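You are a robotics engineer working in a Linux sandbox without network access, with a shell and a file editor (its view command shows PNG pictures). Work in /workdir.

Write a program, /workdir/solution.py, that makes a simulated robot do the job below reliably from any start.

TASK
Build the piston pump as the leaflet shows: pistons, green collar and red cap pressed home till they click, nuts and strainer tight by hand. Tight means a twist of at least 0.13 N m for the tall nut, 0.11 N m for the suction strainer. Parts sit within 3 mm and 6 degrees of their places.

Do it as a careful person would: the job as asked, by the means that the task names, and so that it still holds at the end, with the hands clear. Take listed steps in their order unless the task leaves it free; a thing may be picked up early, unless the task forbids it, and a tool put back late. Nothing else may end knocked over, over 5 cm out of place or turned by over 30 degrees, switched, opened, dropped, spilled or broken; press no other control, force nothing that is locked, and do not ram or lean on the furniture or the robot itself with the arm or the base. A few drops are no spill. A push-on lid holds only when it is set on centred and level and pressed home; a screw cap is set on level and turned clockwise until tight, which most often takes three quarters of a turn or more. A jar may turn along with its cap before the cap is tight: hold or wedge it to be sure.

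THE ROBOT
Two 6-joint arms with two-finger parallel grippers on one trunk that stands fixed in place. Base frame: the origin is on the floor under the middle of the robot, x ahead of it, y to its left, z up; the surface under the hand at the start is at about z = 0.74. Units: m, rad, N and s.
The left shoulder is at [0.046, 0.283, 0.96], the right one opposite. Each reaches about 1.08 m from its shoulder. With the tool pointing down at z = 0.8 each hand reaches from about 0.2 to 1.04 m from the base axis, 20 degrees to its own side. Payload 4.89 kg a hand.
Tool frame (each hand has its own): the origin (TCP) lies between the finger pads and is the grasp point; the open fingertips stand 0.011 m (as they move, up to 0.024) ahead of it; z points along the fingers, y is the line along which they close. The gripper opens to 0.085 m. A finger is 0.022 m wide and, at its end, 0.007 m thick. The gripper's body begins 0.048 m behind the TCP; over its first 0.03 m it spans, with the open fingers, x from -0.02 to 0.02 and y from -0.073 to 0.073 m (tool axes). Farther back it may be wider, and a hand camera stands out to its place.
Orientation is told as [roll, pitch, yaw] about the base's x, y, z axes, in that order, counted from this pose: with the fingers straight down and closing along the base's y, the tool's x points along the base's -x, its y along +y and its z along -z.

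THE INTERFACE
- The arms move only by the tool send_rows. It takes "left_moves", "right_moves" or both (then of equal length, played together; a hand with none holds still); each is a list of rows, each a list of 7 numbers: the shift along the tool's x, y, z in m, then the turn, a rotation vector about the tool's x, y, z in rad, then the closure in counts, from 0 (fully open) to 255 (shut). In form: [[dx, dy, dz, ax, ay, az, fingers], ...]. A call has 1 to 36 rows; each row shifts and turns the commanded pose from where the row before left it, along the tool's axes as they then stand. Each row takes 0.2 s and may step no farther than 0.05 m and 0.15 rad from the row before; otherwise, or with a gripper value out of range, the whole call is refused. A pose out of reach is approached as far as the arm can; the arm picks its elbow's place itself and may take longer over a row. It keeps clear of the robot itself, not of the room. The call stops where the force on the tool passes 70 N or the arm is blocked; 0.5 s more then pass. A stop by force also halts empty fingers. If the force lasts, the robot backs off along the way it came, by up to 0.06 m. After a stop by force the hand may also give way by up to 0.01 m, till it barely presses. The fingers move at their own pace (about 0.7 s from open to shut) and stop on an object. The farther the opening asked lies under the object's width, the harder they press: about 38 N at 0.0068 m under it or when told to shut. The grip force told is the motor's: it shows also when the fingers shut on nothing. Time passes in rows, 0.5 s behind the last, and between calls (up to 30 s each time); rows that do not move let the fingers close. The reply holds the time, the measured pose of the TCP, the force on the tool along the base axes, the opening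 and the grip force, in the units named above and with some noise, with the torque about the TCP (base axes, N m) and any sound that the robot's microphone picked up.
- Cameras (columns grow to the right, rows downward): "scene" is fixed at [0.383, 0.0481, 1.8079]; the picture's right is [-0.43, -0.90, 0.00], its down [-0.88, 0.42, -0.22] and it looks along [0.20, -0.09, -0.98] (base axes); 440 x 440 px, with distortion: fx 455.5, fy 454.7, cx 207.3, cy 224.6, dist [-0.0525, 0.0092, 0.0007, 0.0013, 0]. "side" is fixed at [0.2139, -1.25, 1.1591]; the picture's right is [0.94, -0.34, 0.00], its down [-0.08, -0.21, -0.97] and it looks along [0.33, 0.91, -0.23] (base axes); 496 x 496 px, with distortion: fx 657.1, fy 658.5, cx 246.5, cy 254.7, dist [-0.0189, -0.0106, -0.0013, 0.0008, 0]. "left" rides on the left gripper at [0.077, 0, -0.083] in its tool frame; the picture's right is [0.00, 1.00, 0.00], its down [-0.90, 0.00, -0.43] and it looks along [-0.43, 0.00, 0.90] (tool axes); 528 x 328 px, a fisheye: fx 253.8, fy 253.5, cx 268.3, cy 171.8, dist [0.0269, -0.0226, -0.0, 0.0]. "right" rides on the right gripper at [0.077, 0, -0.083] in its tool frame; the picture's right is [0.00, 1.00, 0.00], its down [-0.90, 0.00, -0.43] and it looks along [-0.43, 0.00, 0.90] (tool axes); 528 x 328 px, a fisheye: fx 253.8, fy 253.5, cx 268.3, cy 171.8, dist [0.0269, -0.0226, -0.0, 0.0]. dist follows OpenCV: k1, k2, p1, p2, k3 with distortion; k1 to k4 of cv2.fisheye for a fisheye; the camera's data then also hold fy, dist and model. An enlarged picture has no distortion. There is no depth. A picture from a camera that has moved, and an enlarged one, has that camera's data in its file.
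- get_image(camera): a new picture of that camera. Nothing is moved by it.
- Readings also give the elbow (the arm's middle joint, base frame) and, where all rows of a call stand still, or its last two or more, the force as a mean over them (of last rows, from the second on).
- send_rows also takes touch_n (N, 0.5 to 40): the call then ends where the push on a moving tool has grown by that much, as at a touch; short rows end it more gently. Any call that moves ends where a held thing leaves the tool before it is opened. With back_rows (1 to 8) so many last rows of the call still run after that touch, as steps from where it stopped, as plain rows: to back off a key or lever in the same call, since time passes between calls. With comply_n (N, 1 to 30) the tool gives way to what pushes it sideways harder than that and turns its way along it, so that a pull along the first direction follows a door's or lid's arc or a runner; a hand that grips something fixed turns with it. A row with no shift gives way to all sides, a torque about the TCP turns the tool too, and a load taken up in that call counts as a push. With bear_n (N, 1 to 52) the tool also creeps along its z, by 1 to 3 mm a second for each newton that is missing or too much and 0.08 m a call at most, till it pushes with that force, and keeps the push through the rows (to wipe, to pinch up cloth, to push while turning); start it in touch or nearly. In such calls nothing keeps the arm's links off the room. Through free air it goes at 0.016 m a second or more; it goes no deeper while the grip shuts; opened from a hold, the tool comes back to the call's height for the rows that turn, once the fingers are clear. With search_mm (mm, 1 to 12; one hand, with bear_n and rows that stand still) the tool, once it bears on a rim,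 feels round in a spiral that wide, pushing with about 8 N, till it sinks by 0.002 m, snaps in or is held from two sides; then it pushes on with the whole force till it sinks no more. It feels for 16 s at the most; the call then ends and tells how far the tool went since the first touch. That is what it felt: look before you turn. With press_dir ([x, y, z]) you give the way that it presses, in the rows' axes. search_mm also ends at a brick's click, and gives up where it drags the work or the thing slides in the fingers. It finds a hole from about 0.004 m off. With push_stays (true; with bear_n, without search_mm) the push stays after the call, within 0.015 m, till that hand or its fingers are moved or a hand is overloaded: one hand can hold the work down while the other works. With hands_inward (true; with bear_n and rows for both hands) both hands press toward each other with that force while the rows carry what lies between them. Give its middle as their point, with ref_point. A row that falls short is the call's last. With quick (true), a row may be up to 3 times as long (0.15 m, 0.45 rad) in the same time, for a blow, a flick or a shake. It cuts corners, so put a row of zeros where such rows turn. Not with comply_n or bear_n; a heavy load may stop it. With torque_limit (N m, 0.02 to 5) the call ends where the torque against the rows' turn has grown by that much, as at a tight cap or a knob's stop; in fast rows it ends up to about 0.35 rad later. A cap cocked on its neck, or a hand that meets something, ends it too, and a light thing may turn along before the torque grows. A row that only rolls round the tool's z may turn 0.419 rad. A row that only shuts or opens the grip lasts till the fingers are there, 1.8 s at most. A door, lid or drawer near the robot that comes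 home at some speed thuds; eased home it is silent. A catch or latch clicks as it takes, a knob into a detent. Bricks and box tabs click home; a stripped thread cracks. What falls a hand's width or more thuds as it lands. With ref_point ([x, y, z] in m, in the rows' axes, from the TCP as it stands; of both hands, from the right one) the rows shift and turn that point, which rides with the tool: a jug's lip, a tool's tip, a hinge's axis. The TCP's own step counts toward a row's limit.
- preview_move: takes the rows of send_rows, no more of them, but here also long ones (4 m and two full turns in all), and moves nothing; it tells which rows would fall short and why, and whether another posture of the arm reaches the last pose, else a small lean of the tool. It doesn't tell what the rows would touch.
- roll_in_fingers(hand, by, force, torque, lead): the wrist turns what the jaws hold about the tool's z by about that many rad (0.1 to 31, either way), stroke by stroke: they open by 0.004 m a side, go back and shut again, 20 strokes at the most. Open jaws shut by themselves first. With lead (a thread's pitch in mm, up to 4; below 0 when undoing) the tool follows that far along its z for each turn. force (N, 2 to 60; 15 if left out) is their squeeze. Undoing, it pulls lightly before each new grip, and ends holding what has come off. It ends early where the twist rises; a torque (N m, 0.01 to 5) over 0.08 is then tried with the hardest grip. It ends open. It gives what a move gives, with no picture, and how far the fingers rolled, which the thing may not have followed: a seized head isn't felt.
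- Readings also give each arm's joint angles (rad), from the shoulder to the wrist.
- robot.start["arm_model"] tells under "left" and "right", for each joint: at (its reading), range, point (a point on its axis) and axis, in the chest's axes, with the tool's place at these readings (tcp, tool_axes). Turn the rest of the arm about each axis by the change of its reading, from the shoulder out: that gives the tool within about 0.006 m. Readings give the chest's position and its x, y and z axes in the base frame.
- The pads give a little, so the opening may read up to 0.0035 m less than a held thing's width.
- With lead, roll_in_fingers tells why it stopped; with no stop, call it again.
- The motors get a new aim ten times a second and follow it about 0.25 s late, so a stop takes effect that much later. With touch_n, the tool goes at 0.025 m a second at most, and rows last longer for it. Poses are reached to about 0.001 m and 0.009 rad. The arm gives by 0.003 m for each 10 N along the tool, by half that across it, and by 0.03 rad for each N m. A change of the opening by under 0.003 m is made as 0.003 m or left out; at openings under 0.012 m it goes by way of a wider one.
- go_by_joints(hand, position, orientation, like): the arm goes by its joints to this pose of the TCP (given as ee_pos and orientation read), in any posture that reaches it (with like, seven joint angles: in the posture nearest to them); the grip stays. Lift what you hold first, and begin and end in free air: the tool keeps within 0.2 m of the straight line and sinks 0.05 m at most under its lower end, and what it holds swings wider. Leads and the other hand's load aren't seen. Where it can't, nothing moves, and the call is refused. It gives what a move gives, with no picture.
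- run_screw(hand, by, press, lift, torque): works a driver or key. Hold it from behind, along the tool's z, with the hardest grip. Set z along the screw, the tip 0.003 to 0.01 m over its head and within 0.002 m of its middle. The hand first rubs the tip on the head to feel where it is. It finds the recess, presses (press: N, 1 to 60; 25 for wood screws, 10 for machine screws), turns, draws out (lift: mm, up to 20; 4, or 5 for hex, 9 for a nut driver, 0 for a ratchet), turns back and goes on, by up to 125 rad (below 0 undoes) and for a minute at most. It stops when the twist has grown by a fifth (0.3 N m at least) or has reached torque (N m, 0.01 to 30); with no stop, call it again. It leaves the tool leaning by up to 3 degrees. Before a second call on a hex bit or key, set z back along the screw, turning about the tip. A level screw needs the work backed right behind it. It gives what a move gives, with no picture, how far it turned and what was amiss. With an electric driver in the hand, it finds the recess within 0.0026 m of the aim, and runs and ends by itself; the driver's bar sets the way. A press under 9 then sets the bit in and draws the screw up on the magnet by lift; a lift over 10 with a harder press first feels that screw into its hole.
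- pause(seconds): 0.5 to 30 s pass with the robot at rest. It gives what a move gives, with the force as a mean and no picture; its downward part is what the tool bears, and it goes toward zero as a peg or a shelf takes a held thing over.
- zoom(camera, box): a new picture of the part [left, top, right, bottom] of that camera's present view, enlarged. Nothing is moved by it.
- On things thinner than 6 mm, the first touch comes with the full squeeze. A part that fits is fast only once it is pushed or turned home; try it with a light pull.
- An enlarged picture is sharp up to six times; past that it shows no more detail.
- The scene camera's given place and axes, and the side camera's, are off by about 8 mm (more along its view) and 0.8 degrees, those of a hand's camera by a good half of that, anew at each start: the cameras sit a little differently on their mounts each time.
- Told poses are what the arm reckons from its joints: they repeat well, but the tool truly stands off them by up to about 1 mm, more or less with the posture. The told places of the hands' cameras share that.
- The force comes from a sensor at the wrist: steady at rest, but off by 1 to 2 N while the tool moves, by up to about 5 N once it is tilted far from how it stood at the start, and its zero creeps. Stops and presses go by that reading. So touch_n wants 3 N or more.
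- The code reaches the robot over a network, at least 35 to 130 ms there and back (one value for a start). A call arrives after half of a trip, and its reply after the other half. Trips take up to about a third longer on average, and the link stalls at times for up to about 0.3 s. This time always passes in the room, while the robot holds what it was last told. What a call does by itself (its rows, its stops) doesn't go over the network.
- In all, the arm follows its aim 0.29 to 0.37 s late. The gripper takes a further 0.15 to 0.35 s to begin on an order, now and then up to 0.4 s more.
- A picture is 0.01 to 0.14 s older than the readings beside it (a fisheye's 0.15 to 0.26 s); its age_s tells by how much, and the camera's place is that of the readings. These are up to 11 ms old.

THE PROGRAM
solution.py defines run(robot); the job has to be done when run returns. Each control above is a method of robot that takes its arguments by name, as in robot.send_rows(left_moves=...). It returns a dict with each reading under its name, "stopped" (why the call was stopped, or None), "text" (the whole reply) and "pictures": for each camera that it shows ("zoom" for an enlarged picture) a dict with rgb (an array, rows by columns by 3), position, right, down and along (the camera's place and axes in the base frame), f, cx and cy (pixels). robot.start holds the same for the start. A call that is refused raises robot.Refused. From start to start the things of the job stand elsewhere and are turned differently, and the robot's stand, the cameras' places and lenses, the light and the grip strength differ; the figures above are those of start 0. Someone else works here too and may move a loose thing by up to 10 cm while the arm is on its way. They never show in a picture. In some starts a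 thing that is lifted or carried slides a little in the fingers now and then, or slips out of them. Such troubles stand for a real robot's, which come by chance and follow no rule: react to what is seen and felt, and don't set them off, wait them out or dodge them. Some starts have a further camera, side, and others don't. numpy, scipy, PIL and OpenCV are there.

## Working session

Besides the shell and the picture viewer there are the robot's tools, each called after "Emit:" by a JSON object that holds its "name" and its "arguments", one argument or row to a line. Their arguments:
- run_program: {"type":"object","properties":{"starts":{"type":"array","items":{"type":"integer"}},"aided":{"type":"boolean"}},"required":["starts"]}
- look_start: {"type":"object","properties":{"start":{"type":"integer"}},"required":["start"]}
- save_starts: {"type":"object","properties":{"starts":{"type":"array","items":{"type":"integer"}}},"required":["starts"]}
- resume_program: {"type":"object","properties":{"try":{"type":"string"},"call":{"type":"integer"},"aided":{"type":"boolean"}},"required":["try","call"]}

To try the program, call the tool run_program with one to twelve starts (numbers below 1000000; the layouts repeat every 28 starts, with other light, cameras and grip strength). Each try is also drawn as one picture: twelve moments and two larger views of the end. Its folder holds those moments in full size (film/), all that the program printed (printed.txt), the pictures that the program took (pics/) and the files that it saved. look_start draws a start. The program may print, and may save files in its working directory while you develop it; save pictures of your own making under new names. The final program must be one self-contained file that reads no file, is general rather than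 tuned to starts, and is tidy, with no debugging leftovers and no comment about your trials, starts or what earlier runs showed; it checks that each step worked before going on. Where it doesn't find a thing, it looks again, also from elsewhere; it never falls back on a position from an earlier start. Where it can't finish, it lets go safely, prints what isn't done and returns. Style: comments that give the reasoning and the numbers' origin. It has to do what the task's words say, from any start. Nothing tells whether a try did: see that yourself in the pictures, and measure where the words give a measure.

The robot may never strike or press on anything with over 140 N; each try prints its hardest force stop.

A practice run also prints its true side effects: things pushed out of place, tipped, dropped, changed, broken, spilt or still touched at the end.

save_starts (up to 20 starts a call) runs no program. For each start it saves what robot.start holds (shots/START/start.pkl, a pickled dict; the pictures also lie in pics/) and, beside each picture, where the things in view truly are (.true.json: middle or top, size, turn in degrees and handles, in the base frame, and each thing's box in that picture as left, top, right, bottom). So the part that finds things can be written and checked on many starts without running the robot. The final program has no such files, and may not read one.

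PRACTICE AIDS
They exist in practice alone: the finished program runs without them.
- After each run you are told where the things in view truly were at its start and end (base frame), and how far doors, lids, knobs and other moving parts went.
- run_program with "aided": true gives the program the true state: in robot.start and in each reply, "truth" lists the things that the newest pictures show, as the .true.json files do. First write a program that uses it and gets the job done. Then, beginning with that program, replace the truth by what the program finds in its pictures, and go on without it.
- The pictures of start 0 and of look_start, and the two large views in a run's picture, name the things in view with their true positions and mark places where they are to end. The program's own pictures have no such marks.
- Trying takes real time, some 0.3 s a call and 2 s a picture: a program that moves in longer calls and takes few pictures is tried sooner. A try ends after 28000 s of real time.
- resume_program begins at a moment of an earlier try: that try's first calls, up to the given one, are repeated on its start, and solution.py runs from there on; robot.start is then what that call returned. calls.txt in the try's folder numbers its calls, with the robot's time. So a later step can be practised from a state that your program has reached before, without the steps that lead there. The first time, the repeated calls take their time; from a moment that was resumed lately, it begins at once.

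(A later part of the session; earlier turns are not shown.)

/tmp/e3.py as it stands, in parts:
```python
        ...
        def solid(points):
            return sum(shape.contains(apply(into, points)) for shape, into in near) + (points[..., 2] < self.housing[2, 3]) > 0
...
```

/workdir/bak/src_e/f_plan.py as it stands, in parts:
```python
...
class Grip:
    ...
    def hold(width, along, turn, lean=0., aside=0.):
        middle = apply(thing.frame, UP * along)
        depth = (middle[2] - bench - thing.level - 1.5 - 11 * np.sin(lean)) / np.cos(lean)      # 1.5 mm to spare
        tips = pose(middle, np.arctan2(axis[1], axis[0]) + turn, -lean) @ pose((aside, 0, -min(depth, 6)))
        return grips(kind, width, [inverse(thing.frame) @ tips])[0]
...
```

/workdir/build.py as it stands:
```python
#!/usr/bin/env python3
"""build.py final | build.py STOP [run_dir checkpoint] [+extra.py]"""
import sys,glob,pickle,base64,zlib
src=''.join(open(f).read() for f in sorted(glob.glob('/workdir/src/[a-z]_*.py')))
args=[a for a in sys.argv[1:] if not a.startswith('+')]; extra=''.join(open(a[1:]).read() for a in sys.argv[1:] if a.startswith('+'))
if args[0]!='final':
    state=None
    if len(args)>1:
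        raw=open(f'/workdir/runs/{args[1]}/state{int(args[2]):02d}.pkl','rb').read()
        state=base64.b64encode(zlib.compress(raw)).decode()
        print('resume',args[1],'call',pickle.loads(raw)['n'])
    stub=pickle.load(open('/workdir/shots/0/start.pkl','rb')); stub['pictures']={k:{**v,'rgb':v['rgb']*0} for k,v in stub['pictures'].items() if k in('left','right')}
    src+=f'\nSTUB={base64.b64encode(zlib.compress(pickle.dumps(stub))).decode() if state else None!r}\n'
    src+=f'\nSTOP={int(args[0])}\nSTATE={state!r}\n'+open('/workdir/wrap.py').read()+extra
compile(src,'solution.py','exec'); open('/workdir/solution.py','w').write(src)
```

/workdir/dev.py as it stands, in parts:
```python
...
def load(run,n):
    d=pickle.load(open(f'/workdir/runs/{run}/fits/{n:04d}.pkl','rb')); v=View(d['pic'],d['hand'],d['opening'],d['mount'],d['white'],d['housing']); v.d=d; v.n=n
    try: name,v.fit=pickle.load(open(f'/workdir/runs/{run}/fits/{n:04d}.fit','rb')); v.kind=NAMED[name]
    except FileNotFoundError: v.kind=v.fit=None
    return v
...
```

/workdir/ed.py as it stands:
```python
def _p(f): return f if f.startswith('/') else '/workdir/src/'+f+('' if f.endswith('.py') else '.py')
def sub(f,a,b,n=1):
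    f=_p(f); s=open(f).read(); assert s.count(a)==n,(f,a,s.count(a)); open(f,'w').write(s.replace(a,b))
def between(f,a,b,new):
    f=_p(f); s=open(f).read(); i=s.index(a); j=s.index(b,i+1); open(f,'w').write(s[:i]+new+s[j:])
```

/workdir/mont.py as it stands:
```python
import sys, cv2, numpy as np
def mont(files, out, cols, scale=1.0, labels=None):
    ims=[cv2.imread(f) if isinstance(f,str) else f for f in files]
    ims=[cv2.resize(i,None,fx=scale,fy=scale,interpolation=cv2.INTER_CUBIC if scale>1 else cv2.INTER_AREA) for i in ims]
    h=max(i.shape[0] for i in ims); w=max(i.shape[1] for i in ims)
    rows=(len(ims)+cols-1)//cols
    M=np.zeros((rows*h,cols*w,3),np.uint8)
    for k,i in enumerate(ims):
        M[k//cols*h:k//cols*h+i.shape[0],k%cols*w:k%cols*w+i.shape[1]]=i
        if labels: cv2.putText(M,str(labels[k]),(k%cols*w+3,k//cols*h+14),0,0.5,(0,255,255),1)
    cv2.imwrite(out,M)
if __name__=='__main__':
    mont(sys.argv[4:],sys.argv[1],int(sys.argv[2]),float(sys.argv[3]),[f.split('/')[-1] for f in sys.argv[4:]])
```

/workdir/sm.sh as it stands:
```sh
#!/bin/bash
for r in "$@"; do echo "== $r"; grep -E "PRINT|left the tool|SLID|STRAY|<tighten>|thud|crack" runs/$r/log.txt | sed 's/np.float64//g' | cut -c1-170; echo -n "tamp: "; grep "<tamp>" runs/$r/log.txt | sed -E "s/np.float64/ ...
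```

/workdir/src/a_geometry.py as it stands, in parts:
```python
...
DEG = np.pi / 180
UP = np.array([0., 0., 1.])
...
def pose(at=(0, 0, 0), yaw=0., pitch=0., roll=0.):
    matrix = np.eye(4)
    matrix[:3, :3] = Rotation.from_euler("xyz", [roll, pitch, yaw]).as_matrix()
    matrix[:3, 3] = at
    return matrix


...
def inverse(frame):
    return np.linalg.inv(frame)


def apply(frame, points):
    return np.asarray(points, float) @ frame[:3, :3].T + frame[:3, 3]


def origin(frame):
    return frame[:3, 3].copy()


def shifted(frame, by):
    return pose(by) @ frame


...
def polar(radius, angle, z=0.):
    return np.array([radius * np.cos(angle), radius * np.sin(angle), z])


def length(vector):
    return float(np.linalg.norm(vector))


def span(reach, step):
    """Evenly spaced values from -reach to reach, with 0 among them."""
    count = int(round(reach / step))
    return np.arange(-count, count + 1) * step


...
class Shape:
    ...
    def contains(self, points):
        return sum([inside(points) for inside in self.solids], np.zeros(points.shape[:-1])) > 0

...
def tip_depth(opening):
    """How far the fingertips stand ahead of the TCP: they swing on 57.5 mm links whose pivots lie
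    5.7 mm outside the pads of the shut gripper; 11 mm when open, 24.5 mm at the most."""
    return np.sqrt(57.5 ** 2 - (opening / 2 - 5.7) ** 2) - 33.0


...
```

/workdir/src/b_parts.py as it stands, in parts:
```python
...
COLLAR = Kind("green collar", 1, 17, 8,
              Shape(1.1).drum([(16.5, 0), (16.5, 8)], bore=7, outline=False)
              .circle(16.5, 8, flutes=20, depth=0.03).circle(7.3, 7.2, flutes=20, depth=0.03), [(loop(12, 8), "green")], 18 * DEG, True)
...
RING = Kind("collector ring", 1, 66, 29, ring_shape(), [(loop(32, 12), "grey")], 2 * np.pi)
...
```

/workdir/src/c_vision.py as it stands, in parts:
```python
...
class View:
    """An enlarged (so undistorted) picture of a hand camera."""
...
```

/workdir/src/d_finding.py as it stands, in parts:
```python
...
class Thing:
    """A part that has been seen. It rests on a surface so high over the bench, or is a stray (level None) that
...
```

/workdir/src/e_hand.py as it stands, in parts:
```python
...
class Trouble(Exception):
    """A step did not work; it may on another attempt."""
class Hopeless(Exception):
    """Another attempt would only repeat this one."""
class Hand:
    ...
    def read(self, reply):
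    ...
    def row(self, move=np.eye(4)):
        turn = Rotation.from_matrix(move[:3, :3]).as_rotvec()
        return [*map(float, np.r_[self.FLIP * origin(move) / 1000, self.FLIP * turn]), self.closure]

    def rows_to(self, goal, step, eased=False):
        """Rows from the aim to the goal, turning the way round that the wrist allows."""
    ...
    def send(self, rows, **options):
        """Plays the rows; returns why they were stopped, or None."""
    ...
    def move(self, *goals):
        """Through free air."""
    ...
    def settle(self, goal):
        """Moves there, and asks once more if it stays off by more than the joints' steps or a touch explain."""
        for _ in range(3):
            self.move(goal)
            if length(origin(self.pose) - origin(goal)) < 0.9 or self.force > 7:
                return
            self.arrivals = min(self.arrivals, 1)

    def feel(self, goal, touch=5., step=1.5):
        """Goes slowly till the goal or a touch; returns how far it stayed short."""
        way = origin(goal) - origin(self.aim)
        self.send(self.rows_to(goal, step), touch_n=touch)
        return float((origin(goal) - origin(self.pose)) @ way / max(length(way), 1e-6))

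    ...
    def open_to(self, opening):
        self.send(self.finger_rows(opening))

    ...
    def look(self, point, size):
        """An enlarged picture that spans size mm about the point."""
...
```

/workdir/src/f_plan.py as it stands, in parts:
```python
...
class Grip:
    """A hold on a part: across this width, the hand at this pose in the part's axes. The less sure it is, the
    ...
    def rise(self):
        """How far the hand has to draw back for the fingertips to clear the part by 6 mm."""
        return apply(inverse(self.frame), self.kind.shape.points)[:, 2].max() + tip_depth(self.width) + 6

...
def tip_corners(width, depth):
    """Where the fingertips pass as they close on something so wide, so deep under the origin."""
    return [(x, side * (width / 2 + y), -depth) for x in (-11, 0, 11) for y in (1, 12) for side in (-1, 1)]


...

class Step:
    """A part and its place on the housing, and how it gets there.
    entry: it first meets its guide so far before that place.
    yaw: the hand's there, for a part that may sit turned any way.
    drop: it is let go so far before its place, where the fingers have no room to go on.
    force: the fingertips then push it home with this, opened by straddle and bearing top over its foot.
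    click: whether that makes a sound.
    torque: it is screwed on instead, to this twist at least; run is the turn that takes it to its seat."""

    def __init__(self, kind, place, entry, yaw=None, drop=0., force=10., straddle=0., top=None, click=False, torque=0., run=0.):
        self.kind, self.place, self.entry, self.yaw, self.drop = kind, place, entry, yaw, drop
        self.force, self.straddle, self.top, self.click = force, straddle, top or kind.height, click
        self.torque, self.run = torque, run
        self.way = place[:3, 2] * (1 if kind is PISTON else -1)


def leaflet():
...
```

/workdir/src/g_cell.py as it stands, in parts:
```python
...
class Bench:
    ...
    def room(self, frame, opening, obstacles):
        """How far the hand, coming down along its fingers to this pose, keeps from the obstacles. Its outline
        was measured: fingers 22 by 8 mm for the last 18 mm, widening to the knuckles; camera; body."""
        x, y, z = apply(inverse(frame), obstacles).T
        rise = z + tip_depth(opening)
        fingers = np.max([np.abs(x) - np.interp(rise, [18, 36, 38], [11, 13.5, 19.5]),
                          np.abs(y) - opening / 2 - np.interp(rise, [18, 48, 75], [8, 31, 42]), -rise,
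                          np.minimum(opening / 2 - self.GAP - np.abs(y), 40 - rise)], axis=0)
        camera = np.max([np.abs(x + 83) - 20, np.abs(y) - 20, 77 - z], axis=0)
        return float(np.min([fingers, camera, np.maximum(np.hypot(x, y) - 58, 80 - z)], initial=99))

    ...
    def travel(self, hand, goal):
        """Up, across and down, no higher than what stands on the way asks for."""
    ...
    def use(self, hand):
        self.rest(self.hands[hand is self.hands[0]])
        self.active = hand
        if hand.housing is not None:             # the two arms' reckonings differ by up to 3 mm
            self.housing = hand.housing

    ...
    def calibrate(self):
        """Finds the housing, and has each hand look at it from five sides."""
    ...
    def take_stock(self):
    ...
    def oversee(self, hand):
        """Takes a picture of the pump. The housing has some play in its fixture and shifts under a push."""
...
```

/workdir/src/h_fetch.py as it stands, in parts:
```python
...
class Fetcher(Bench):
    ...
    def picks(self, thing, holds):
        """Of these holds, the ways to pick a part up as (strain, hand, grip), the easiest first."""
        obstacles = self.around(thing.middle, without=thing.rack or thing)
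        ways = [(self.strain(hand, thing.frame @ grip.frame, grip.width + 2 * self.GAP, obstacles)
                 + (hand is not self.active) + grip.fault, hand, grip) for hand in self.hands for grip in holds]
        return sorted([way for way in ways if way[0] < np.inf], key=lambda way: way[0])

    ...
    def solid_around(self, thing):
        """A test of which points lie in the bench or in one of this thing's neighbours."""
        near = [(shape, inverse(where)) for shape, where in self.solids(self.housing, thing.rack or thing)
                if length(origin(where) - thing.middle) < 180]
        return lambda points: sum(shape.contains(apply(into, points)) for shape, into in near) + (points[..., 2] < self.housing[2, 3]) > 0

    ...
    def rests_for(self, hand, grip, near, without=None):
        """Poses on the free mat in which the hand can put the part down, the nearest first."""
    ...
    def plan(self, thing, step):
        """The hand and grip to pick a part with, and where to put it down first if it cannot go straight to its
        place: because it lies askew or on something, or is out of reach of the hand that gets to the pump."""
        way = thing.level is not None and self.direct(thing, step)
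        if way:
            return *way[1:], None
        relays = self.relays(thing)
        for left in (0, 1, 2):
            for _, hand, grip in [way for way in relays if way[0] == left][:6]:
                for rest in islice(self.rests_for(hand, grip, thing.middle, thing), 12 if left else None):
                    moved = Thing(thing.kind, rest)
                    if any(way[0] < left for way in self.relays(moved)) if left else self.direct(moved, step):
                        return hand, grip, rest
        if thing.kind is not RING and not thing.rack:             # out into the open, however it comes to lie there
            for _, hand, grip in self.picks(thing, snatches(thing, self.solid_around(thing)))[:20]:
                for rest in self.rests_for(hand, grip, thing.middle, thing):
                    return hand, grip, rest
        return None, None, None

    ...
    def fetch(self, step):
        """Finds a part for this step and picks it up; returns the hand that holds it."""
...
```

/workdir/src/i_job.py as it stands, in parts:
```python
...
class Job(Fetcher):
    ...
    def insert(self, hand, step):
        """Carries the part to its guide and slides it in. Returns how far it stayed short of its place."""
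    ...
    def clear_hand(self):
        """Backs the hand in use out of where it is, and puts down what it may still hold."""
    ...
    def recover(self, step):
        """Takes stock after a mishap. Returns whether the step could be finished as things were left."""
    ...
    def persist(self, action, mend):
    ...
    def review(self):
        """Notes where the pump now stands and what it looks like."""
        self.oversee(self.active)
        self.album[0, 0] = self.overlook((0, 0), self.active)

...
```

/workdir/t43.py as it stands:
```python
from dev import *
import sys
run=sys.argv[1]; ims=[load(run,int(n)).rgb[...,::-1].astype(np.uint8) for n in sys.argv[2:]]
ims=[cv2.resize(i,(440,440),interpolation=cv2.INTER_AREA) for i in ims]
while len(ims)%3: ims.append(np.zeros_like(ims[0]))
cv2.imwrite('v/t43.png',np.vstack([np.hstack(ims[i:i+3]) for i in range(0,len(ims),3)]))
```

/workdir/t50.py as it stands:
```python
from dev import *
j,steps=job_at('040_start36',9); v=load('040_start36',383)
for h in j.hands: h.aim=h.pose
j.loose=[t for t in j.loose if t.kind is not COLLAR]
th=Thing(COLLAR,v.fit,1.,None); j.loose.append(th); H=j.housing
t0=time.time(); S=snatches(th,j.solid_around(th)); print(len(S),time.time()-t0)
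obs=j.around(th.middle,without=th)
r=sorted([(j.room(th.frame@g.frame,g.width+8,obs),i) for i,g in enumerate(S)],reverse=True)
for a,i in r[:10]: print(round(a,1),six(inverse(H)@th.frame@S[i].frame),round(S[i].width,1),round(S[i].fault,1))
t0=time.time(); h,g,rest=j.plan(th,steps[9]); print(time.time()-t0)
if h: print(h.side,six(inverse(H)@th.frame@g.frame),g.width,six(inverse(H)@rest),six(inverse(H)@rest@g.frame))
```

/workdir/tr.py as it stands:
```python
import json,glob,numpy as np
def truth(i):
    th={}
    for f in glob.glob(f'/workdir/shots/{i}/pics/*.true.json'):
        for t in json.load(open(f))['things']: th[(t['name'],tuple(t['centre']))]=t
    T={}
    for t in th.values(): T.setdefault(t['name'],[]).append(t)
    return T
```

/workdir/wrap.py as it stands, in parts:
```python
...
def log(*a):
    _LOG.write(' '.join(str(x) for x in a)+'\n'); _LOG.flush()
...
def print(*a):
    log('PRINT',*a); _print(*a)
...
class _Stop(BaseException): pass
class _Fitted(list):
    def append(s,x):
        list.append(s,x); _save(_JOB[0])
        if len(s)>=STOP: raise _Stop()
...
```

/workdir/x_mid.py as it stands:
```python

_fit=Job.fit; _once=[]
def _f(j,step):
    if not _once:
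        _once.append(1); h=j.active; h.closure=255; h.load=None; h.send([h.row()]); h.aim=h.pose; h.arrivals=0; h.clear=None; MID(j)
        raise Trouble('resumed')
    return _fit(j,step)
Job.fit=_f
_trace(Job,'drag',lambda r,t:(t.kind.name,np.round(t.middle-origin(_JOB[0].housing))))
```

```bash
cd /workdir && cat > x_drop2.py <<'EOF'

def _drop(j,hand,rng):
    g=hand.load; H=origin(j.housing); at=polar(rng.uniform(15,70),rng.uniform(0,7))
    hang=max(32,length(origin(g.frame))); z=(99 if len(j.fitted)<14 else 103)+hang+12
    j.travel(hand,shifted(hand.aim,H+at+UP*z-origin(hand.aim))); hand.load=None; hand.open_to(g.width+10); hand.send([hand.row()]*3)
    hand.open_to(0); hand.load=g; hand.clear=None
    log('#### DROPPED',g.kind.name,np.round(origin(hand.pose)-H)); raise Trouble('test drop')
def _build(j):
    j.calibrate(); j.take_stock(); rng=np.random.default_rng(SEED); S=leaflet(); fetch=Job.fetch; left=[0]
    def f(j,step):
        hand=fetch(j,step)
        if left[0]: left[0]-=1; _drop(j,hand,rng)
        return hand
    Job.fetch=f
    for i,n,fit in ORDER:
        step=S[i]; left[0]=n; t0=time.time()
        def action():
            if fit: return j.fit(step)
            j.fetch(step); j.clear_hand()
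        try:
            j.persist(action,lambda:j.recover(step)); print('#### OK',step.kind.name,round(time.time()-t0),'s')
            if fit: j.fitted.append(step)
            j.persist(j.review,j.clear_hand)
        except (Trouble,Hopeless) as t:
            print('#### FAILED',step.kind.name,t); j.clear_hand()
            if fit: return
            j.review()
        except Exception: log(traceback.format_exc()); print('#### CRASH',step.kind.name); j.clear_hand()
Job.build=_build
_sn=snatches
def snatches(t,s): log('   snatches',t.kind.name); return _sn(t,s)
EOF
cat > x_p.py <<'EOF'

def MID(j): j.loose=[t for t in j.loose if t.kind is not COLLAR]
SEED=1; ORDER=[(9,0,1),(10,1,1),(11,1,1),(12,1,1),(13,1,1),(14,2,0),(17,1,0),(18,1,0)]
EOF
./build.py 20 040_start36 9 +x_mid.py +x_drop2.py +x_p.py
```

```text
resume 040_start36 call 351
```

Emit:
{"name": "resume_program", "arguments": {
  "try": "040_start36",
  "call": 369
}}

```text
start 36: the program ran to its end; ended at 1376 s after 318 calls; force stops 0; side effects: none; picture: runs/041_start36/film.png
truly, at the start (base frame, m): main bearing middle [0.444, 0.101, 0.746], turned 162.0 degrees; camshaft middle [0.517, -0.408, 0.772], turned -97.0 degrees; cam bearing middle [0.46, 0.024, 0.747], turned -152.0 degrees; pump element middle [0.542, 0.081, 0.753], turned -146.0 degrees; transfer tube middle [0.397, -0.375, 0.755], turned 67.0 degrees; pump element middle [0.616, 0.213, 0.753], turned 179.0 degrees; transfer tube middle [0.449, -0.049, 0.755], turned -72.0 degrees; pump element middle [0.503, 0.182, 0.753], turned 158.0 degrees; transfer tube middle [0.731, -0.254, 0.755], turned 49.0 degrees; collector ring middle [0.678, -0.545, 0.755], turned 175.0 degrees; sprung piston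 middle [0.685, 0.216, 0.758], turned -90.0 degrees; tall nut middle [0.553, -0.232, 0.77], turned -90.0 degrees; sprung piston middle [0.685, 0.17, 0.758], turned -90.0 degrees; tall nut middle [0.633, -0.282, 0.762], turned -78.0 degrees; sprung piston middle [0.685, 0.124, 0.758], turned -90.0 degrees; tall nut middle [0.582, -0.305, 0.762], turned -87.0 degrees
truly, at the end (base frame, m): main bearing middle [0.585, -0.065, 0.773], turned 131.0 degrees; camshaft middle [0.585, -0.067, 0.789], turned -91.0 degrees; cam bearing middle [0.585, -0.067, 0.788], turned -167.0 degrees; pump element middle [0.636, -0.065, 0.787], turned 168.0 degrees; transfer tube middle [0.397, -0.375, 0.755], turned 67.0 degrees; pump element middle [0.559, -0.11, 0.787], turned 54.0 degrees; transfer tube middle [0.449, -0.049, 0.755], turned -72.0 degrees; pump element middle [0.559, -0.021, 0.787], turned -43.0 degrees; transfer tube middle [0.731, -0.254, 0.755], turned 49.0 degrees; collector ring middle [0.678, -0.545, 0.755], turned 175.0 degrees; sprung piston middle [0.567, -0.034, 0.788], turned 30.0 degrees; tall nut middle [0.553, -0.232, 0.77], turned -90.0 degrees; sprung piston middle [0.567, -0.097, 0.788], turned 150.0 degrees; tall nut middle [0.633, -0.282, 0.762], turned -78.0 degrees; sprung piston middle [0.621, -0.065, 0.788], turned -90.0 degrees; tall nut middle [0.582, -0.305, 0.762], turned -87.0 degrees
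Attempt 1: resumed.
Attempt 2: the fingers met something on their way to the green collar.
Attempt 3: the fingers have no way to get at the green collar.
Attempt 4: the fingers met something on their way to the green collar.
Attempt 5: the fingers have no way to get at the green collar.
Attempt 6: the fingers met something on their way to the green collar.
Attempt 7: the fingers have no way to get at the green collar.
Attempt 8: the fingers met something on their way to the green collar.
Attempt 9: the fingers have no way to get at the green collar.
Attempt 10: the fingers met something on their way to the green collar.
#### FAILED green collar the fingers met something on their way to the green collar
Not done: green collar, transfer tube, transfer tube, transfer tube, collector ring, tall nut, tall nut, tall nut, red cap, suction strainer.
fitted 9 calls 669 real 2014
```

```bash
cd /workdir; grep -v -E "^[0-9]+ (pause|zoom)" runs/041_start36/log.txt | sed -E 's/EXTRA.*//; s/np.float64//g; s/ +/ /g' | cut -c1-200 | grep -E "PRINT|touch_n|STRAY|plan|snatch|drag|arrivals" | head -70
```

```text
PRINT Attempt 1: resumed.
 arrivals@362 vs 330 [array([282., 329.])]
 STRAY@[365, 368, 371] green collar 5s q 0.34 middle [ 2.9 10.6 62.7] tilt 70
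 arrivals@375 vs 47 [array([198., 166.]), array([106., 90.]), array([ 64., 146.])]
 STRAY@[378, 381, 384] green collar 6s q 0.39 middle [19.8 43.4 67.5] tilt 90
 STRAY@[387, 390, 393] green collar 7s q 0.38 middle [-21.1 -2.8 82.7] tilt 90
 STRAY@[396, 399, 402] green collar 6s q 0.29 middle [ -1.6 -17.4 80.3] tilt 89
 arrivals@405 vs 50 [array([184., 406.]), array([200., 484.]), array([107., 396.])]
 STRAY@[408, 411, 414] green collar 6s q 0.37 middle [-42. 33.3 47.4] tilt 93
 STRAY@[417, 420, 423] green collar 7s q 0.83 middle [22.9 26.7 47.3] tilt 35
 snatches green collar
 <plan> ('green collar', 'left', array([-97.5, 14. , -0. ]), array([ 13.85, 157.53, 0.37, -19.22, 8.68, 23.46]))
428 left=8 touch_n=5.0 c=132 | t793 at[ 23.4 26.5 75. -97.7 13.8 -0.1] err[ 0.1 -2.5 8.5] F[0.6 0. 0.3] Tq[0.02 0.14 0.07] w41.1 f0.2 || stopped in row 8 (left hand): the force on the tool changed by 
PRINT Attempt 2: the fingers met something on their way to the green collar.
 arrivals@440 vs 330 [array([288., 322.])]
 STRAY@[443, 446, 449] green collar 5s q 0.33 middle [ 2.7 10.4 62.6] tilt 70
 arrivals@453 vs 47 [array([199., 168.]), array([106., 93.]), array([ 62., 148.]), array([136., 466.])]
 STRAY@[456, 459, 462] green collar 6s q 0.45 middle [22.1 35.7 51.9] tilt 90
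 STRAY@[465, 468, 471] green collar 6s q 0.41 middle [-21.3 -2.6 82.6] tilt 90
 STRAY@[474, 477, 480] green collar 6s q 0.30 middle [ -1. -16.4 80.4] tilt 88
 arrivals@483 vs 50 [array([165., 404.]), array([201., 480.])]
 STRAY@[486, 489, 492] green collar 6s q 0.25 middle [-52.5 0.7 77.3] tilt 91
 STRAY@[495, 498, 501] green collar 6s q 0.78 middle [23.2 26.6 47.3] tilt 36
 snatches green collar
 <plan> ('green collar', None, None, None)
PRINT Attempt 3: the fingers have no way to get at the green collar.
 snatches green collar
 <plan> ('green collar', 'left', array([-97.5, 14. , 0. ]), array([ 13.91, 157.46, 0.38, -36.31, 15.53, 20.07]))
507 left=8 touch_n=5.0 c=131 | t984 at[ 24.1 26.9 75.1 -97.2 14. 0. ] err[ 0.6 -2.1 8.3] F[ 0.5 -0.4 0.7] Tq[0.05 0.11 0.08] w41.5 f0.3 || stopped in row 8 (left hand): the force on the tool changed b
PRINT Attempt 4: the fingers met something on their way to the green collar.
 arrivals@519 vs 330 [array([284., 326.])]
 STRAY@[522, 525, 528] green collar 6s q 0.35 middle [ 2.9 10.2 62.7] tilt 70
 arrivals@532 vs 47 [array([199., 182.]), array([106., 90.]), array([ 62., 146.])]
 STRAY@[535, 538, 541] green collar 6s q 0.83 middle [22.9 26.8 47.8] tilt 36
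 snatches green collar
 <plan> ('green collar', None, None, None)
PRINT Attempt 5: the fingers have no way to get at the green collar.
 snatches green collar
 <plan> ('green collar', 'left', array([-97.5, 14. , 0. ]), array([ 13.95, 157.44, 0.39, -36.15, 15.73, 20.4 ]))
547 left=8 touch_n=5.0 c=131 | t1079 at[ 23.9 27. 75.1 -97.5 14. 0.1] err[ 0.6 -2.1 7.9] F[ 0.4 -0.5 0.5] Tq[0.1 0.11 0.07] w41.5 f0.1 || stopped in row 8 (left hand): the force on the tool changed by
PRINT Attempt 6: the fingers met something on their way to the green collar.
 arrivals@559 vs 330 [array([284., 323.])]
 STRAY@[562, 565, 568] green collar 5s q 0.33 middle [ 3.5 10.1 61.5] tilt 70
 arrivals@572 vs 47 [array([199., 167.]), array([106., 92.]), array([ 64., 148.])]
 STRAY@[575, 578, 581] green collar 6s q 0.34 middle [18.5 37.3 69. ] tilt 69
 STRAY@[584, 587, 590] green collar 6s q 0.39 middle [-21. -2.8 82.8] tilt 90
 STRAY@[593, 596, 599] green collar 6s q 0.31 middle [ -1.5 -16.6 80.2] tilt 89
 arrivals@602 vs 50 [array([182., 402.]), array([200., 480.]), array([106., 396.])]
 STRAY@[605, 608, 611] green collar 6s q 0.39 middle [-41.5 33.5 45.6] tilt 93
 STRAY@[614, 617, 620] green collar 7s q 0.77 middle [23. 27. 47.6] tilt 36
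 snatches green collar
 <plan> ('green collar', None, None, None)
PRINT Attempt 7: the fingers have no way to get at the green collar.
 snatches green collar
 <plan> ('green collar', 'left', array([-97.5, 14. , 0. ]), array([ 14.06, 157.71, 0.4 , -36.21, 15.85, 20.51]))
626 left=8 touch_n=5.0 c=131 | t1272 at[ 23.3 26.6 75.3 -97.4 13.9 0. ] err[-0.1 -2.8 8.3] F[ 0.3 -0.1 1. ] Tq[0.02 0.13 0.04] w41.5 f0.4 || stopped in row 8 (left hand): the force on the tool changed
PRINT Attempt 8: the fingers met something on their way to the green collar.
 arrivals@638 vs 330 [array([284., 324.])]
 STRAY@[641, 644, 647] green collar 5s q 0.34 middle [ 3.1 10.4 60.9] tilt 70
 arrivals@651 vs 47 [array([198., 184.]), array([105., 91.]), array([ 62., 148.])]
 STRAY@[654, 657, 660] green collar 6s q 0.83 middle [22.9 26.7 47.7] tilt 36
 snatches green collar
 <plan> ('green collar', None, None, None)
PRINT Attempt 9: the fingers have no way to get at the green collar.
 snatches green collar
 <plan> ('green collar', 'left', array([-97.5, 14. , 0. ]), array([ 14.01, 157.36, 0.4 , -36.16, 15.83, 20.52]))
666 left=8 touch_n=5.0 c=131 | t1368 at[ 23.4 27. 75.2 -97.4 13.9 0. ] err[ 0.2 -2. 8.1] F[ 0.4 -0.6 1.2] Tq[0.03 0.12 0.07] w41.1 f0.5 || stopped in row 8 (left hand): the force on the tool changed b
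PRINT Attempt 10: the fingers met something on their way to the green collar.
PRINT #### FAILED green collar the fingers met something on their way to the green collar
PRINT Not done: green collar, transfer tube, transfer tube, transfer tube, collector ring, tall nut, tall nut, tall nut, red cap, suction strainer.
```

```bash
cd /workdir && python3 - <<'EOF'
from dev import *
v=load('040_start36',383); print(repr(v.fit.tolist()))
open('x_p.py','w').write(f'''
FIT=np.array({v.fit.tolist()!r})
def _build(j):
    h=j.active; h.closure=255; h.load=None; h.send([h.row()]); h.aim=h.pose; h.arrivals=0; h.clear=None
    j.oversee(h)
    j.loose=[t for t in j.loose if t.kind is not COLLAR]; th=Thing(COLLAR,FIT,1.,None); j.loose.append(th)
    for gap in (4,2):
        j.GAP=4; hand,grip,rest=j.plan(th,leaflet()[9]); pick=th.frame@grip.frame; j.use(hand)
        hand.open_to(grip.width+2*gap); before=pick@pose(UP*grip.rise()); j.travel(hand,before); hand.settle(before)
        hand.look(th.middle,120)
        hand.move(pick@pose(UP*14)); hand.send([hand.row()]*3)
        for up in range(12,-1,-2):
            hand.send(hand.rows_to(pick@pose(UP*up),2)+[hand.row()]*3)
            if hand.force>14: break
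        hand.look(th.middle,120); hand.robot.get_image(camera='scene')
        if hand.force<14: break
        hand.send(hand.rows_to(before,10))
    hand.open_to(0); hand.look(th.middle,120); hand.feel(shifted(hand.aim,UP*40),touch=20,step=4); hand.look(th.middle+UP*20,160)
    raise _Stop()
Job.build=_build
''')
EOF
./build.py 20 040_start36 9 +x_p.py
```

```text
[[-0.6383392882493183, 0.6043240985163831, -0.4767759820185095, 608.1255044150662], [-0.5020369102734418, -0.7963748859442001, -0.3372624819935621, -36.94697181748798], [-0.583508263695082, 0.024071248196189533, 0.811750381096201, 783.8518371339494], [0.0, 0.0, 0.0, 1.0]]
resume 040_start36 call 351
```

Emit:
{"name": "resume_program", "arguments": {
  "try": "040_start36",
  "call": 369
}}

```text
start 36: the program ran to its end; ended at 674 s after 45 calls; force stops 0; side effects: none; picture: runs/042_start36/film.png
truly, at the start (base frame, m): main bearing middle [0.444, 0.101, 0.746], turned 162.0 degrees; camshaft middle [0.517, -0.408, 0.772], turned -97.0 degrees; cam bearing middle [0.46, 0.024, 0.747], turned -152.0 degrees; pump element middle [0.542, 0.081, 0.753], turned -146.0 degrees; transfer tube middle [0.397, -0.375, 0.755], turned 67.0 degrees; pump element middle [0.616, 0.213, 0.753], turned 179.0 degrees; transfer tube middle [0.449, -0.049, 0.755], turned -72.0 degrees; pump element middle [0.503, 0.182, 0.753], turned 158.0 degrees; transfer tube middle [0.731, -0.254, 0.755], turned 49.0 degrees; collector ring middle [0.678, -0.545, 0.755], turned 175.0 degrees; sprung piston middle [0.685, 0.216, 0.758], turned -90.0 degrees; tall nut middle [0.553, -0.232, 0.77], turned -90.0 degrees; sprung piston middle [0.685, 0.17, 0.758], turned -90.0 degrees; tall nut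 middle [0.633, -0.282, 0.762], turned -78.0 degrees; sprung piston middle [0.685, 0.124, 0.758], turned -90.0 degrees; tall nut middle [0.582, -0.305, 0.762], turned -87.0 degrees
truly, at the end (base frame, m): main bearing middle [0.585, -0.065, 0.773], turned 131.0 degrees; camshaft middle [0.585, -0.067, 0.789], turned -91.0 degrees; cam bearing middle [0.585, -0.067, 0.788], turned -167.0 degrees; pump element middle [0.636, -0.065, 0.787], turned 165.0 degrees; transfer tube middle [0.397, -0.375, 0.755], turned 67.0 degrees; pump element middle [0.559, -0.11, 0.787], turned 54.0 degrees; transfer tube middle [0.449, -0.049, 0.755], turned -72.0 degrees; pump element middle [0.559, -0.021, 0.787], turned -41.0 degrees; transfer tube middle [0.731, -0.254, 0.755], turned 49.0 degrees; collector ring middle [0.678, -0.545, 0.755], turned 175.0 degrees; sprung piston middle [0.567, -0.034, 0.788], turned 31.0 degrees; tall nut middle [0.553, -0.232, 0.77], turned -90.0 degrees; sprung piston middle [0.567, -0.097, 0.788], turned 150.0 degrees; tall nut middle [0.633, -0.282, 0.762], turned -78.0 degrees; sprung piston middle [0.621, -0.065, 0.788], turned -90.0 degrees; tall nut middle [0.582, -0.305, 0.762], turned -87.0 degrees
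fitted 9 calls 396 real 117
```

```bash
cd /workdir && grep -v -E "^[0-9]+ (pause)" runs/042_start36/log.txt | sed -E 's/EXTRA.*//; s/np.float64//g; s/ +/ /g' | cut -c1-190; ls runs/042_start36/fits
```

```text
==== checkpoint 9 resumed
352 right=1 c=255 | t618 at[ 0.2 0.4 115.4 0.2 -0.3 -0.1] err[ 0.1 3.5 22.1] F[ 0.8 -0.3 0. ] Tq[0.06 0.11 0.01] w32.6 f31.8 || 
353 right=3 c=255 | t619 at[-26. -0.5 168.5 -0.3 0.3 -0.2] err[-0.1 -0.2 0.7] F[ 0.7 0.2 -0.4] Tq[-0.03 0.12 0. ] w32.6 f32.2 || 
354 right=1 c=0 | t621 at[-25.8 0.5 168.3 -0.3 0.4 -0.2] err[ 0.2 1. -0.2] F[ 0.7 0.2 -0.4] Tq[-0.02 0.1 -0.01] w85.3 f0.1 || 
356 zoom camera=right box=[170, 70, 369, 268] 
 housing moved [ 0.02 -0.08 -0.03]
 <plan> ('green collar', 'right', array([ 82.5, -14. , -0. ]), array([ 17.94, 153.58, 0.39, 173.75, 15.62, 20.27]))
357 right=1 c=131 | t625 at[-25.8 0.6 168.3 -0.3 0.4 -0.2] err[ 0.2 1. -0.2] F[ 0.7 0.1 -0.2] Tq[ 0.01 0.11 -0.01] w41.1 f0.1 || 
358 right=20 c=131 | t630 at[ 22.8 24.4 88.7 82.5 -14.2 -0.3] err[ 0.3 0.6 -0.2] F[1.3 0.7 0.5] Tq[-0.11 0.15 0.07] w41.1 f0.0 || 
359 right=1 c=131 | t631 at[ 22.7 24.3 88.8 82.5 -14.1 -0.3] err[ 0.2 0.5 -0.1] F[1.3 0.7 0.5] Tq[-0.12 0.14 0.07] w41.1 f0.1 || 
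361 zoom camera=right box=[162, 76, 380, 294] 
362 right=1 c=131 | t633 at[ 23.2 25.5 80.7 82.5 -14.1 -0.3] err[ 0.4 -0.3 0. ] F[0.8 0.4 0.2] Tq[-0.04 0.09 0.02] w41.1 f0.1 || 
363 right=3 c=131 | t634 at[ 23.1 25.5 80.6 82.5 -14.1 -0.3] err[ 0.2 -0.2 -0.1] F[0.6 0.4 0.2] Tq[-0.05 0.06 0.02] w41.1 f0.1 || 
364 right=5 c=131 | t636 at[ 23.4 26.4 78.4 82.4 -14.2 0.2] err[ 0.6 0.1 -0.4] F[0.7 0.2 0. ] Tq[-0.01 0.08 0.02] w41.1 f0.0 || 
365 right=4 c=131 | t638 at[ 23.5 26.7 76.3 82.4 -14.2 0.2] err[ 0.6 -0. -0.5] F[1.3 0.3 0.3] Tq[-0.04 0.17 0.05] w41.1 f0.0 || 
366 right=4 c=131 | t639 at[ 23.9 27.1 75.4 82.5 -14.2 0.3] err[ 0.9 -0.1 0.5] F[ 1.2 -2.2 2.8] Tq[-0.06 0.24 0.14] w41.1 f0.2 || 
367 right=4 c=131 | t641 at[ 23.9 27.2 75.3 82.5 -14.2 0.4] err[ 0.9 -0.5 2.4] F[ 2.5 -4.6 7.2] Tq[-0.02 0.34 0.2 ] w41.1 f0.4 || 
368 right=4 c=131 | t642 at[ 24. 27.2 75.2 82.5 -14.2 0.5] err[ 0.9 -1. 4.2] F[ 2.6 -3.5 8.6] Tq[0.03 0.42 0.15] w41.1 f0.8 || 
369 right=4 c=131 | t644 at[ 24.3 27.2 75.1 82.4 -13.9 0.6] err[ 1.1 -1.5 6. ] F[ 1. -4.3 13.7] Tq[0.02 0.5 0.21] w41.5 f1.9 || 
371 zoom camera=right box=[155, 82, 391, 318] 
372 get_image camera=scene || taken 
373 right=3 c=131 | t646 at[ 22.6 23.8 88.4 82.1 -13.8 0.1] err[ 0.1 0. -0.5] F[ 1.5 0.4 -0.6] Tq[-0.02 0.2 0.04] w41.1 f0.0 || 
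 <plan> ('green collar', 'right', array([ 82.5, -14. , -0. ]), array([ 17.94, 153.58, 0.39, 173.75, 15.62, 20.27]))
374 right=1 c=143 | t650 at[ 22.7 23.9 88.5 82.1 -13.8 0.1] err[ 0.2 0.1 -0.4] F[ 1.1 0.4 -0.4] Tq[-0.02 0.15 0.02] w37.1 f0.1 || 
375 right=4 c=143 | t651 at[ 22.8 23.9 88.6 82.1 -13.8 0.2] err[ 0.3 0.1 -0.3] F[1. 0.2 0.2] Tq[-0.01 0.13 0.04] w37.1 f0.1 || 
376 right=1 c=143 | t652 at[ 22.8 23.9 88.7 82.1 -13.8 0.1] err[ 0.3 0.1 -0.2] F[1. 0.2 0.3] Tq[-0.01 0.13 0.04] w37.1 f0.1 || 
378 zoom camera=right box=[162, 77, 379, 294] 
379 right=1 c=143 | t654 at[ 22.6 26.3 81.1 82.1 -13.8 0.1] err[-0.2 0.5 0.4] F[1.2 0.5 0. ] Tq[-0.04 0.13 0.05] w37.1 f0.0 || 
380 right=3 c=143 | t655 at[ 22.8 26.1 80.6 82.1 -13.8 0.1] err[ 0.1 0.2 -0.2] F[1. 0.8 0.2] Tq[-0.11 0.12 0.04] w37.1 f0.1 || 
381 right=5 c=143 | t657 at[ 22.8 25.9 78.6 82.1 -13.8 0.1] err[-0. -0.4 -0.2] F[1.3 0.2 0.4] Tq[-0.03 0.17 0.05] w37.1 f0.0 || 
382 right=4 c=143 | t659 at[ 23.1 27.1 76.6 82.1 -13.8 0.1] err[ 0.2 0.4 -0.2] F[1. 0. 0.2] Tq[0.01 0.13 0.04] w37.1 f0.0 || 
383 right=4 c=143 | t660 at[ 23.1 27.1 75.6 82. -13.8 0.2] err[ 0.1 -0.1 0.7] F[ 1.6 -0.1 3.4] Tq[-0.02 0.25 0.08] w37.1 f0.0 || 
384 right=4 c=143 | t662 at[ 23.4 27.1 75.5 82.4 -14.3 0.2] err[ 0.4 -0.6 2.6] F[ 0.3 -0.7 8. ] Tq[-0.05 0.37 0.07] w37.7 f1.2 || 
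385 right=4 c=143 | t663 at[ 23.5 27.3 75.4 82.5 -14.4 0.2] err[ 0.4 -0.9 4.4] F[ 1.4 -4.1 12.4] Tq[-0.03 0.46 0.18] w37.7 f0.9 || 
386 right=4 c=143 | t665 at[ 23.6 27.3 75.4 82.5 -14.5 0.4] err[ 0.4 -1.4 6.3] F[ 2. -3. 14.2] Tq[0.04 0.55 0.19] w37.7 f1.3 || 
388 zoom camera=right box=[153, 81, 390, 317] 
389 get_image camera=scene || taken 
390 right=3 c=143 | t668 at[ 22.3 23.7 88.5 82.4 -14.3 -0.1] err[-0.2 -0.1 -0.4] F[ 1. 0.5 -0.5] Tq[-0.05 0.13 0.01] w37.1 f0.0 || 
391 right=1 c=255 | t669 at[ 22.3 23.5 88.6 82.4 -14.3 -0.1] err[-0.2 -0.3 -0.3] F[ 1.2 0.9 -0.1] Tq[-0.12 0.16 0.02] w0.0 f23.8 || 
393 zoom camera=right box=[162, 78, 379, 295] 
394 right=10 touch_n=20 c=255 | t673 at[ 22.6 23.9 128.6 82.4 -14.3 -0.2] err[ 0.1 0.1 -0.3] F[ 0.7 0.1 -0.3] Tq[0. 0.09 0.03] w0.0 f24.0 || 
396 zoom camera=right box=[144, 35, 398, 289] 
0356.jpg
0356.pkl
0361.jpg
0361.pkl
0371.jpg
0371.pkl
0378.jpg
0378.pkl
0388.jpg
0388.pkl
0393.jpg
0393.pkl
0396.jpg
0396.pkl
```

```bash
cd /workdir && head -8 runs/041_start36/log.txt | cut -c1-220; python3 t43.py 042_start36 356 361 371 378 388 396
```

```text
==== checkpoint 9 resumed
352  right=1 c=255 | t617 at[ -1.4   4.7 143.4   0.7  -0.3  -0. ] err[-1.5  7.8 50.1] F[0.5 0.4 0. ] Tq[-0.05  0.06  0.01] w0.0 f19.4 || 
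PRINT Attempt 1: resumed.
353  right=2 c=255 | t618 at[-25.8  -0.3 168.1  -0.2  -0.    0.2] err[ 0.1 -0.   0.3] F[1.1 0.3 0. ] Tq[-0.04  0.15  0.02] w0.0 f19.8 || 
354  right=1 c=0 | t620 at[-25.9  -0.2 168.2  -0.2  -0.    0.2] err[-0.1  0.1  0.1] F[ 1.   0.1 -0.2] Tq[-0.02  0.13  0.02] w85.3 f0.0 || 
355 pause seconds=0.5 || 
356 zoom camera=right box=[170, 69, 369, 268] EXTRA [('2.38 times; it has an f, cx and cy of its own', '')]
   housing moved [ 0.05 -0.12 -0.01]
```

View /workdir/v/t43.png

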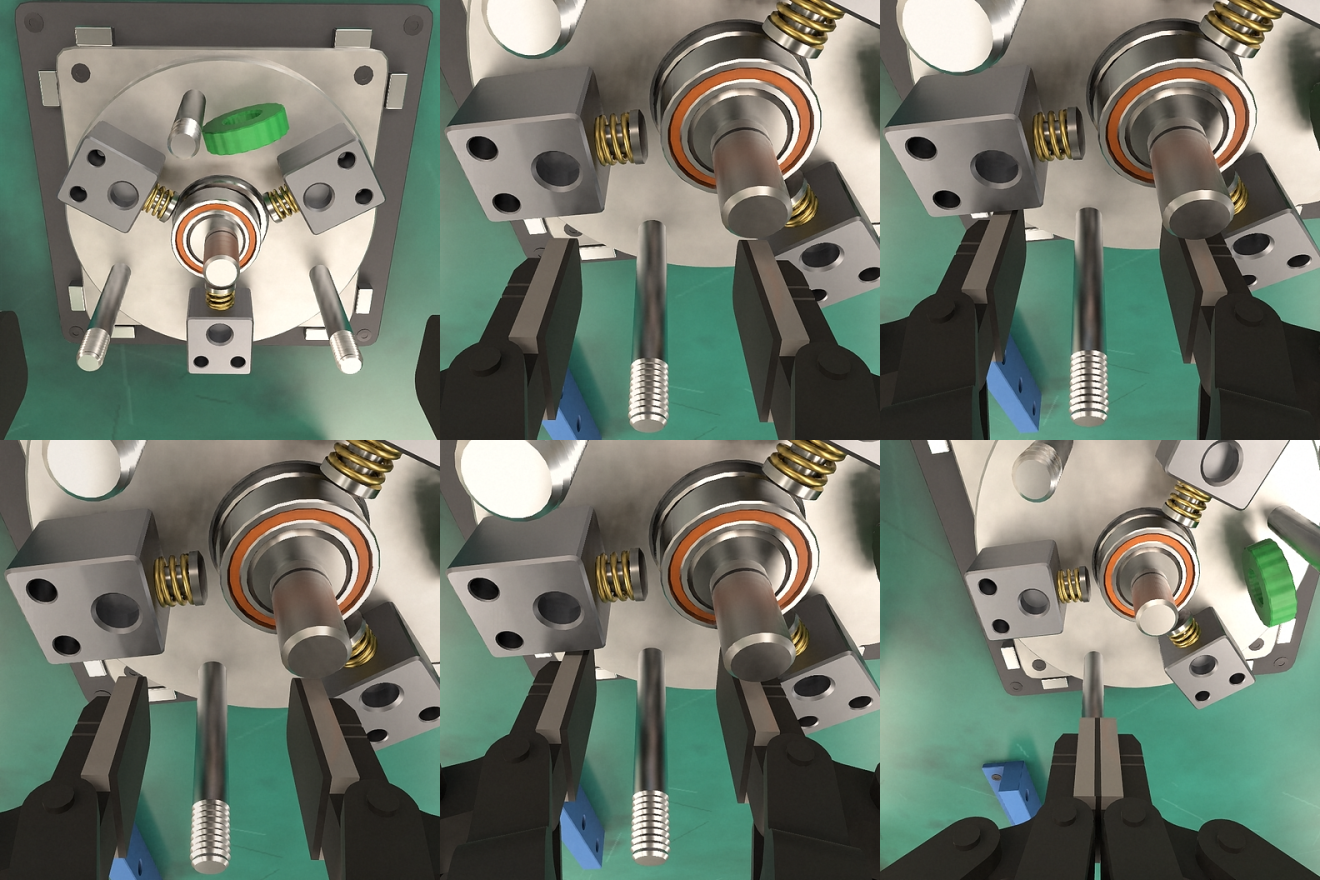

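```bash
cd /workdir && python3 t17.py > /tmp/t17a.txt 2>&1; cat > /tmp/e4.py <<'EOF'
import sys; sys.path.insert(0,'/workdir')
from ed import *
sub('g_cell','np.interp(rise, [18, 48, 75], [8, 31, 42])','np.interp(rise, [5.5, 6.5, 26, 48, 75], [8, 14, 14, 31, 42])')
sub('g_cell','fingers 22 by 8 mm for the last 18 mm, widening to the knuckles; camera; body.','fingers 22 by 8 mm for the last 6 mm, then 14 thick, widening to the knuckles; camera; body.')
EOF
python3 /tmp/e4.py; python3 t17.py > /tmp/t17b.txt 2>&1; diff <(sed 's/ [0-9]*s$//' /tmp/t17a.txt) <(sed 's/ [0-9]*s$//' /tmp/t17b.txt) | grep '^>' | cut -c1-250; python3 t50.py | head -5
```

```text
> 0 [633. -14.] l l l l l l l r r - r r r(r tube tilt 0 [ -62. -206.]->[-110. -210.] lean 0) r r r r - -
> 10 [ 583. -214.] r r r r r r r r r - r r r(r tube room 2)(r tube tilt 0 [  39. -135.]->[ 130. -120.] lean 0) r r r r - -
> 12 [ 633. -114.] r r r r r r r r r - r r r r r r r(ll nut tilt 36 [ -42. -178.]->[-110. -210.] lean 60) - -
150 1.316335916519165
-3.0 [ 23.58  28.84  67.59  74.82 -14.    -0.  ] 33.4 2.7
-3.0 [  23.58   28.84   67.59 -105.18   14.      0.  ] 33.4 2.7
-3.1 [ 22.85  25.65  66.27  82.32 -14.    -0.  ] 33.2 2.2
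-3.1 [ 22.85  25.65  66.27 -97.68  14.     0.  ] 33.2 2.2
```

```bash
cd /workdir && cat > /tmp/e5.py <<'EOF'
import sys; sys.path.insert(0,'/workdir')
from ed import *
s=open('/workdir/src/f_plan.py').read()
a=s.index('def snatches'); b=s.index('class Step:')
s=s[:a]+'''def snatches(thing, solid, short):
    """Holds of any sort on a part in a tight spot: wherever the pads would meet it at two places that face each
    other within the cone of their friction. If the tips stay so far short of those, they catch what stands up
    of it, or at least stir it. Chance has a say in their order, so that a second attempt differs from the first."""
    kind, holds, dice = thing.kind, [], np.random.default_rng()
    across = span(kind.radius + 1, 1.2)
    body = np.array(list(product(across, across, np.arange(0.4, kind.height, 1.2))))
    body = body[kind.shape.contains(body)]
    body = apply(thing.frame, body[ConvexHull(body).vertices])
    for yaw, lean, roll in product(span(np.pi, 7.5 * DEG)[1:], span(28 * DEG, 14 * DEG), span(12 * DEG, 12 * DEG)):
        frame = pose(thing.middle, yaw, roll=roll) @ pose(pitch=lean)
        points = apply(inverse(frame), body)
        near, far = points[:, 1].min(), points[:, 1].max()
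        sides = points[points[:, 1] < near + 0.7][:, ::2], points[points[:, 1] > far - 0.7][:, ::2]
        # In x and z, both sides reach from the higher of their lows to the lower of their highs.
        low, high = np.max([side.min(axis=0) for side in sides], axis=0), np.min([side.max(axis=0) for side in sides], axis=0)
        width, skew = far - near + 1, length(np.maximum(low - high, 0)) / (far - near)
        height = high[1] - np.clip(high[1] - low[1], 2.5, 5) + short
        for aside in span(7, 3.5) if skew < 0.5 and width < 70 and height < points[:, 2].max() - 3 else ():
            tips = frame @ pose((aside, (near + far) / 2, height))
            if low[0] - 9 < aside < high[0] + 9 and not solid(apply(tips, tip_corners(width, 0))).any():
                fault = 6 * skew + abs(aside) / 5 + 2 * abs(lean) + 4 * abs(roll) + dice.uniform(0, 1 + short / 2)
                holds.append(Grip(kind, width, inverse(thing.frame) @ tips @ pose(UP * tip_depth(width)), fault))
    return holds


'''+s[b:]
open('/workdir/src/f_plan.py','w').write(s)
sub('h_fetch','''        if thing.kind is not RING and not thing.rack:             # out into the open, however it comes to lie there
            for _, hand, grip in self.picks(thing, snatches(thing, self.solid_around(thing)))[:20]:
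                for rest in self.rests_for(hand, grip, thing.middle, thing):
                    return hand, grip, rest
''','''        # Out into the open, however it comes to lie there. On the flat, dragging does better than a poor hold.
        for short in () if thing.kind is RING or thing.rack else (0, 3, 6, 9, 12) if thing.level is None else (0,):
            for _, hand, grip in self.picks(thing, snatches(thing, self.solid_around(thing), short))[:20]:
                for rest in self.rests_for(hand, grip, thing.middle, thing):
                    return hand, grip, rest
''')
EOF
python3 /tmp/e5.py && sed -i 's/S=snatches(th,j.solid_around(th))/S=snatches(th,j.solid_around(th),6)/' t50.py && python3 t50.py
sed -i 's/def snatches(t,s): log(.   snatches.,t.kind.name); return _sn(t,s)/def snatches(t,s,k): log("   snatches",t.kind.name,k); return _sn(t,s,k)/' x_drop2.py; tail -2 x_drop2.py
```

```text
250 1.2841367721557617
1.3 [ 27.59  28.35  69.32  86.85 -13.69  12.36] 30.5 8.3
1.3 [ 27.59  28.35  69.32 -93.15  13.69 -12.36] 30.5 8.6
-1.3 [ 11.42  26.36  73.54  32.79 -13.69 -12.36] 33.1 2.1
-1.3 [  11.42   26.36   73.54 -147.21   13.69   12.36] 33.1 5.4
-1.3 [ 27.4   24.96  68.49  86.85 -13.69  12.36] 30.5 7.1
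-1.3 [ 27.4   24.96  68.49 -93.15  13.69 -12.36] 30.5 5.1
-1.7 [ 27.82  27.66  69.59  79.35 -13.69  12.36] 31.1 5.3
-1.7 [  27.82   27.66   69.59 -100.65   13.69  -12.36] 31.1 8.1
-3.0 [ 23.2   27.44  73.41  74.82 -14.    -0.  ] 33.4 3.7
-3.0 [  23.2    27.44   73.41 -105.18   14.      0.  ] 33.4 3.2
4.822382688522339
right [ 27.59  28.35  69.32  86.85 -13.69  12.36] 30.50600906687265 [ 18.44 152.77   0.91 176.28  24.44  31.96] [ 26.88 160.53  23.13  29.82  11.89  -0.  ]
_sn=snatches
def snatches(t,s,k): log("   snatches",t.kind.name,k); return _sn(t,s,k)
```

```bash
cd /workdir && python3 - <<'EOF'
import pickle,zlib,base64
d=pickle.load(open('runs/040_start36/fits/0358.pkl','rb'))
open('x_p.py','w').write(f'''
_D=pickle.loads(zlib.decompress(base64.b64decode({base64.b64encode(zlib.compress(pickle.dumps(d))).decode()!r})))
def MID(j):
    j.loose=[t for t in j.loose if t.kind is not COLLAR]
    v=View(_D['pic'],_D['hand'],_D['opening'],_D['mount'],_D['white'],_D['housing']); v.n=358; j.album[0,0]=(j.active,v)
SEED=1; ORDER=[(9,0,1),(10,1,1),(11,1,1),(12,1,1),(13,1,1),(14,2,0),(17,1,0),(18,1,0)]; CAP_S=2400
''')
s=open('x_drop2.py').read()
s=s.replace("        def action():\n","        def action():\n            if time.time()-t0>420: raise Hopeless('time')\n")
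s=s.replace("            if fit: return\n","            if fit and step.kind is not COLLAR: return\n")
open('x_drop2.py','w').write(s)
EOF
./build.py 20 040_start36 9 +x_mid.py +x_drop2.py +x_p.py
```

```text
resume 040_start36 call 351
```

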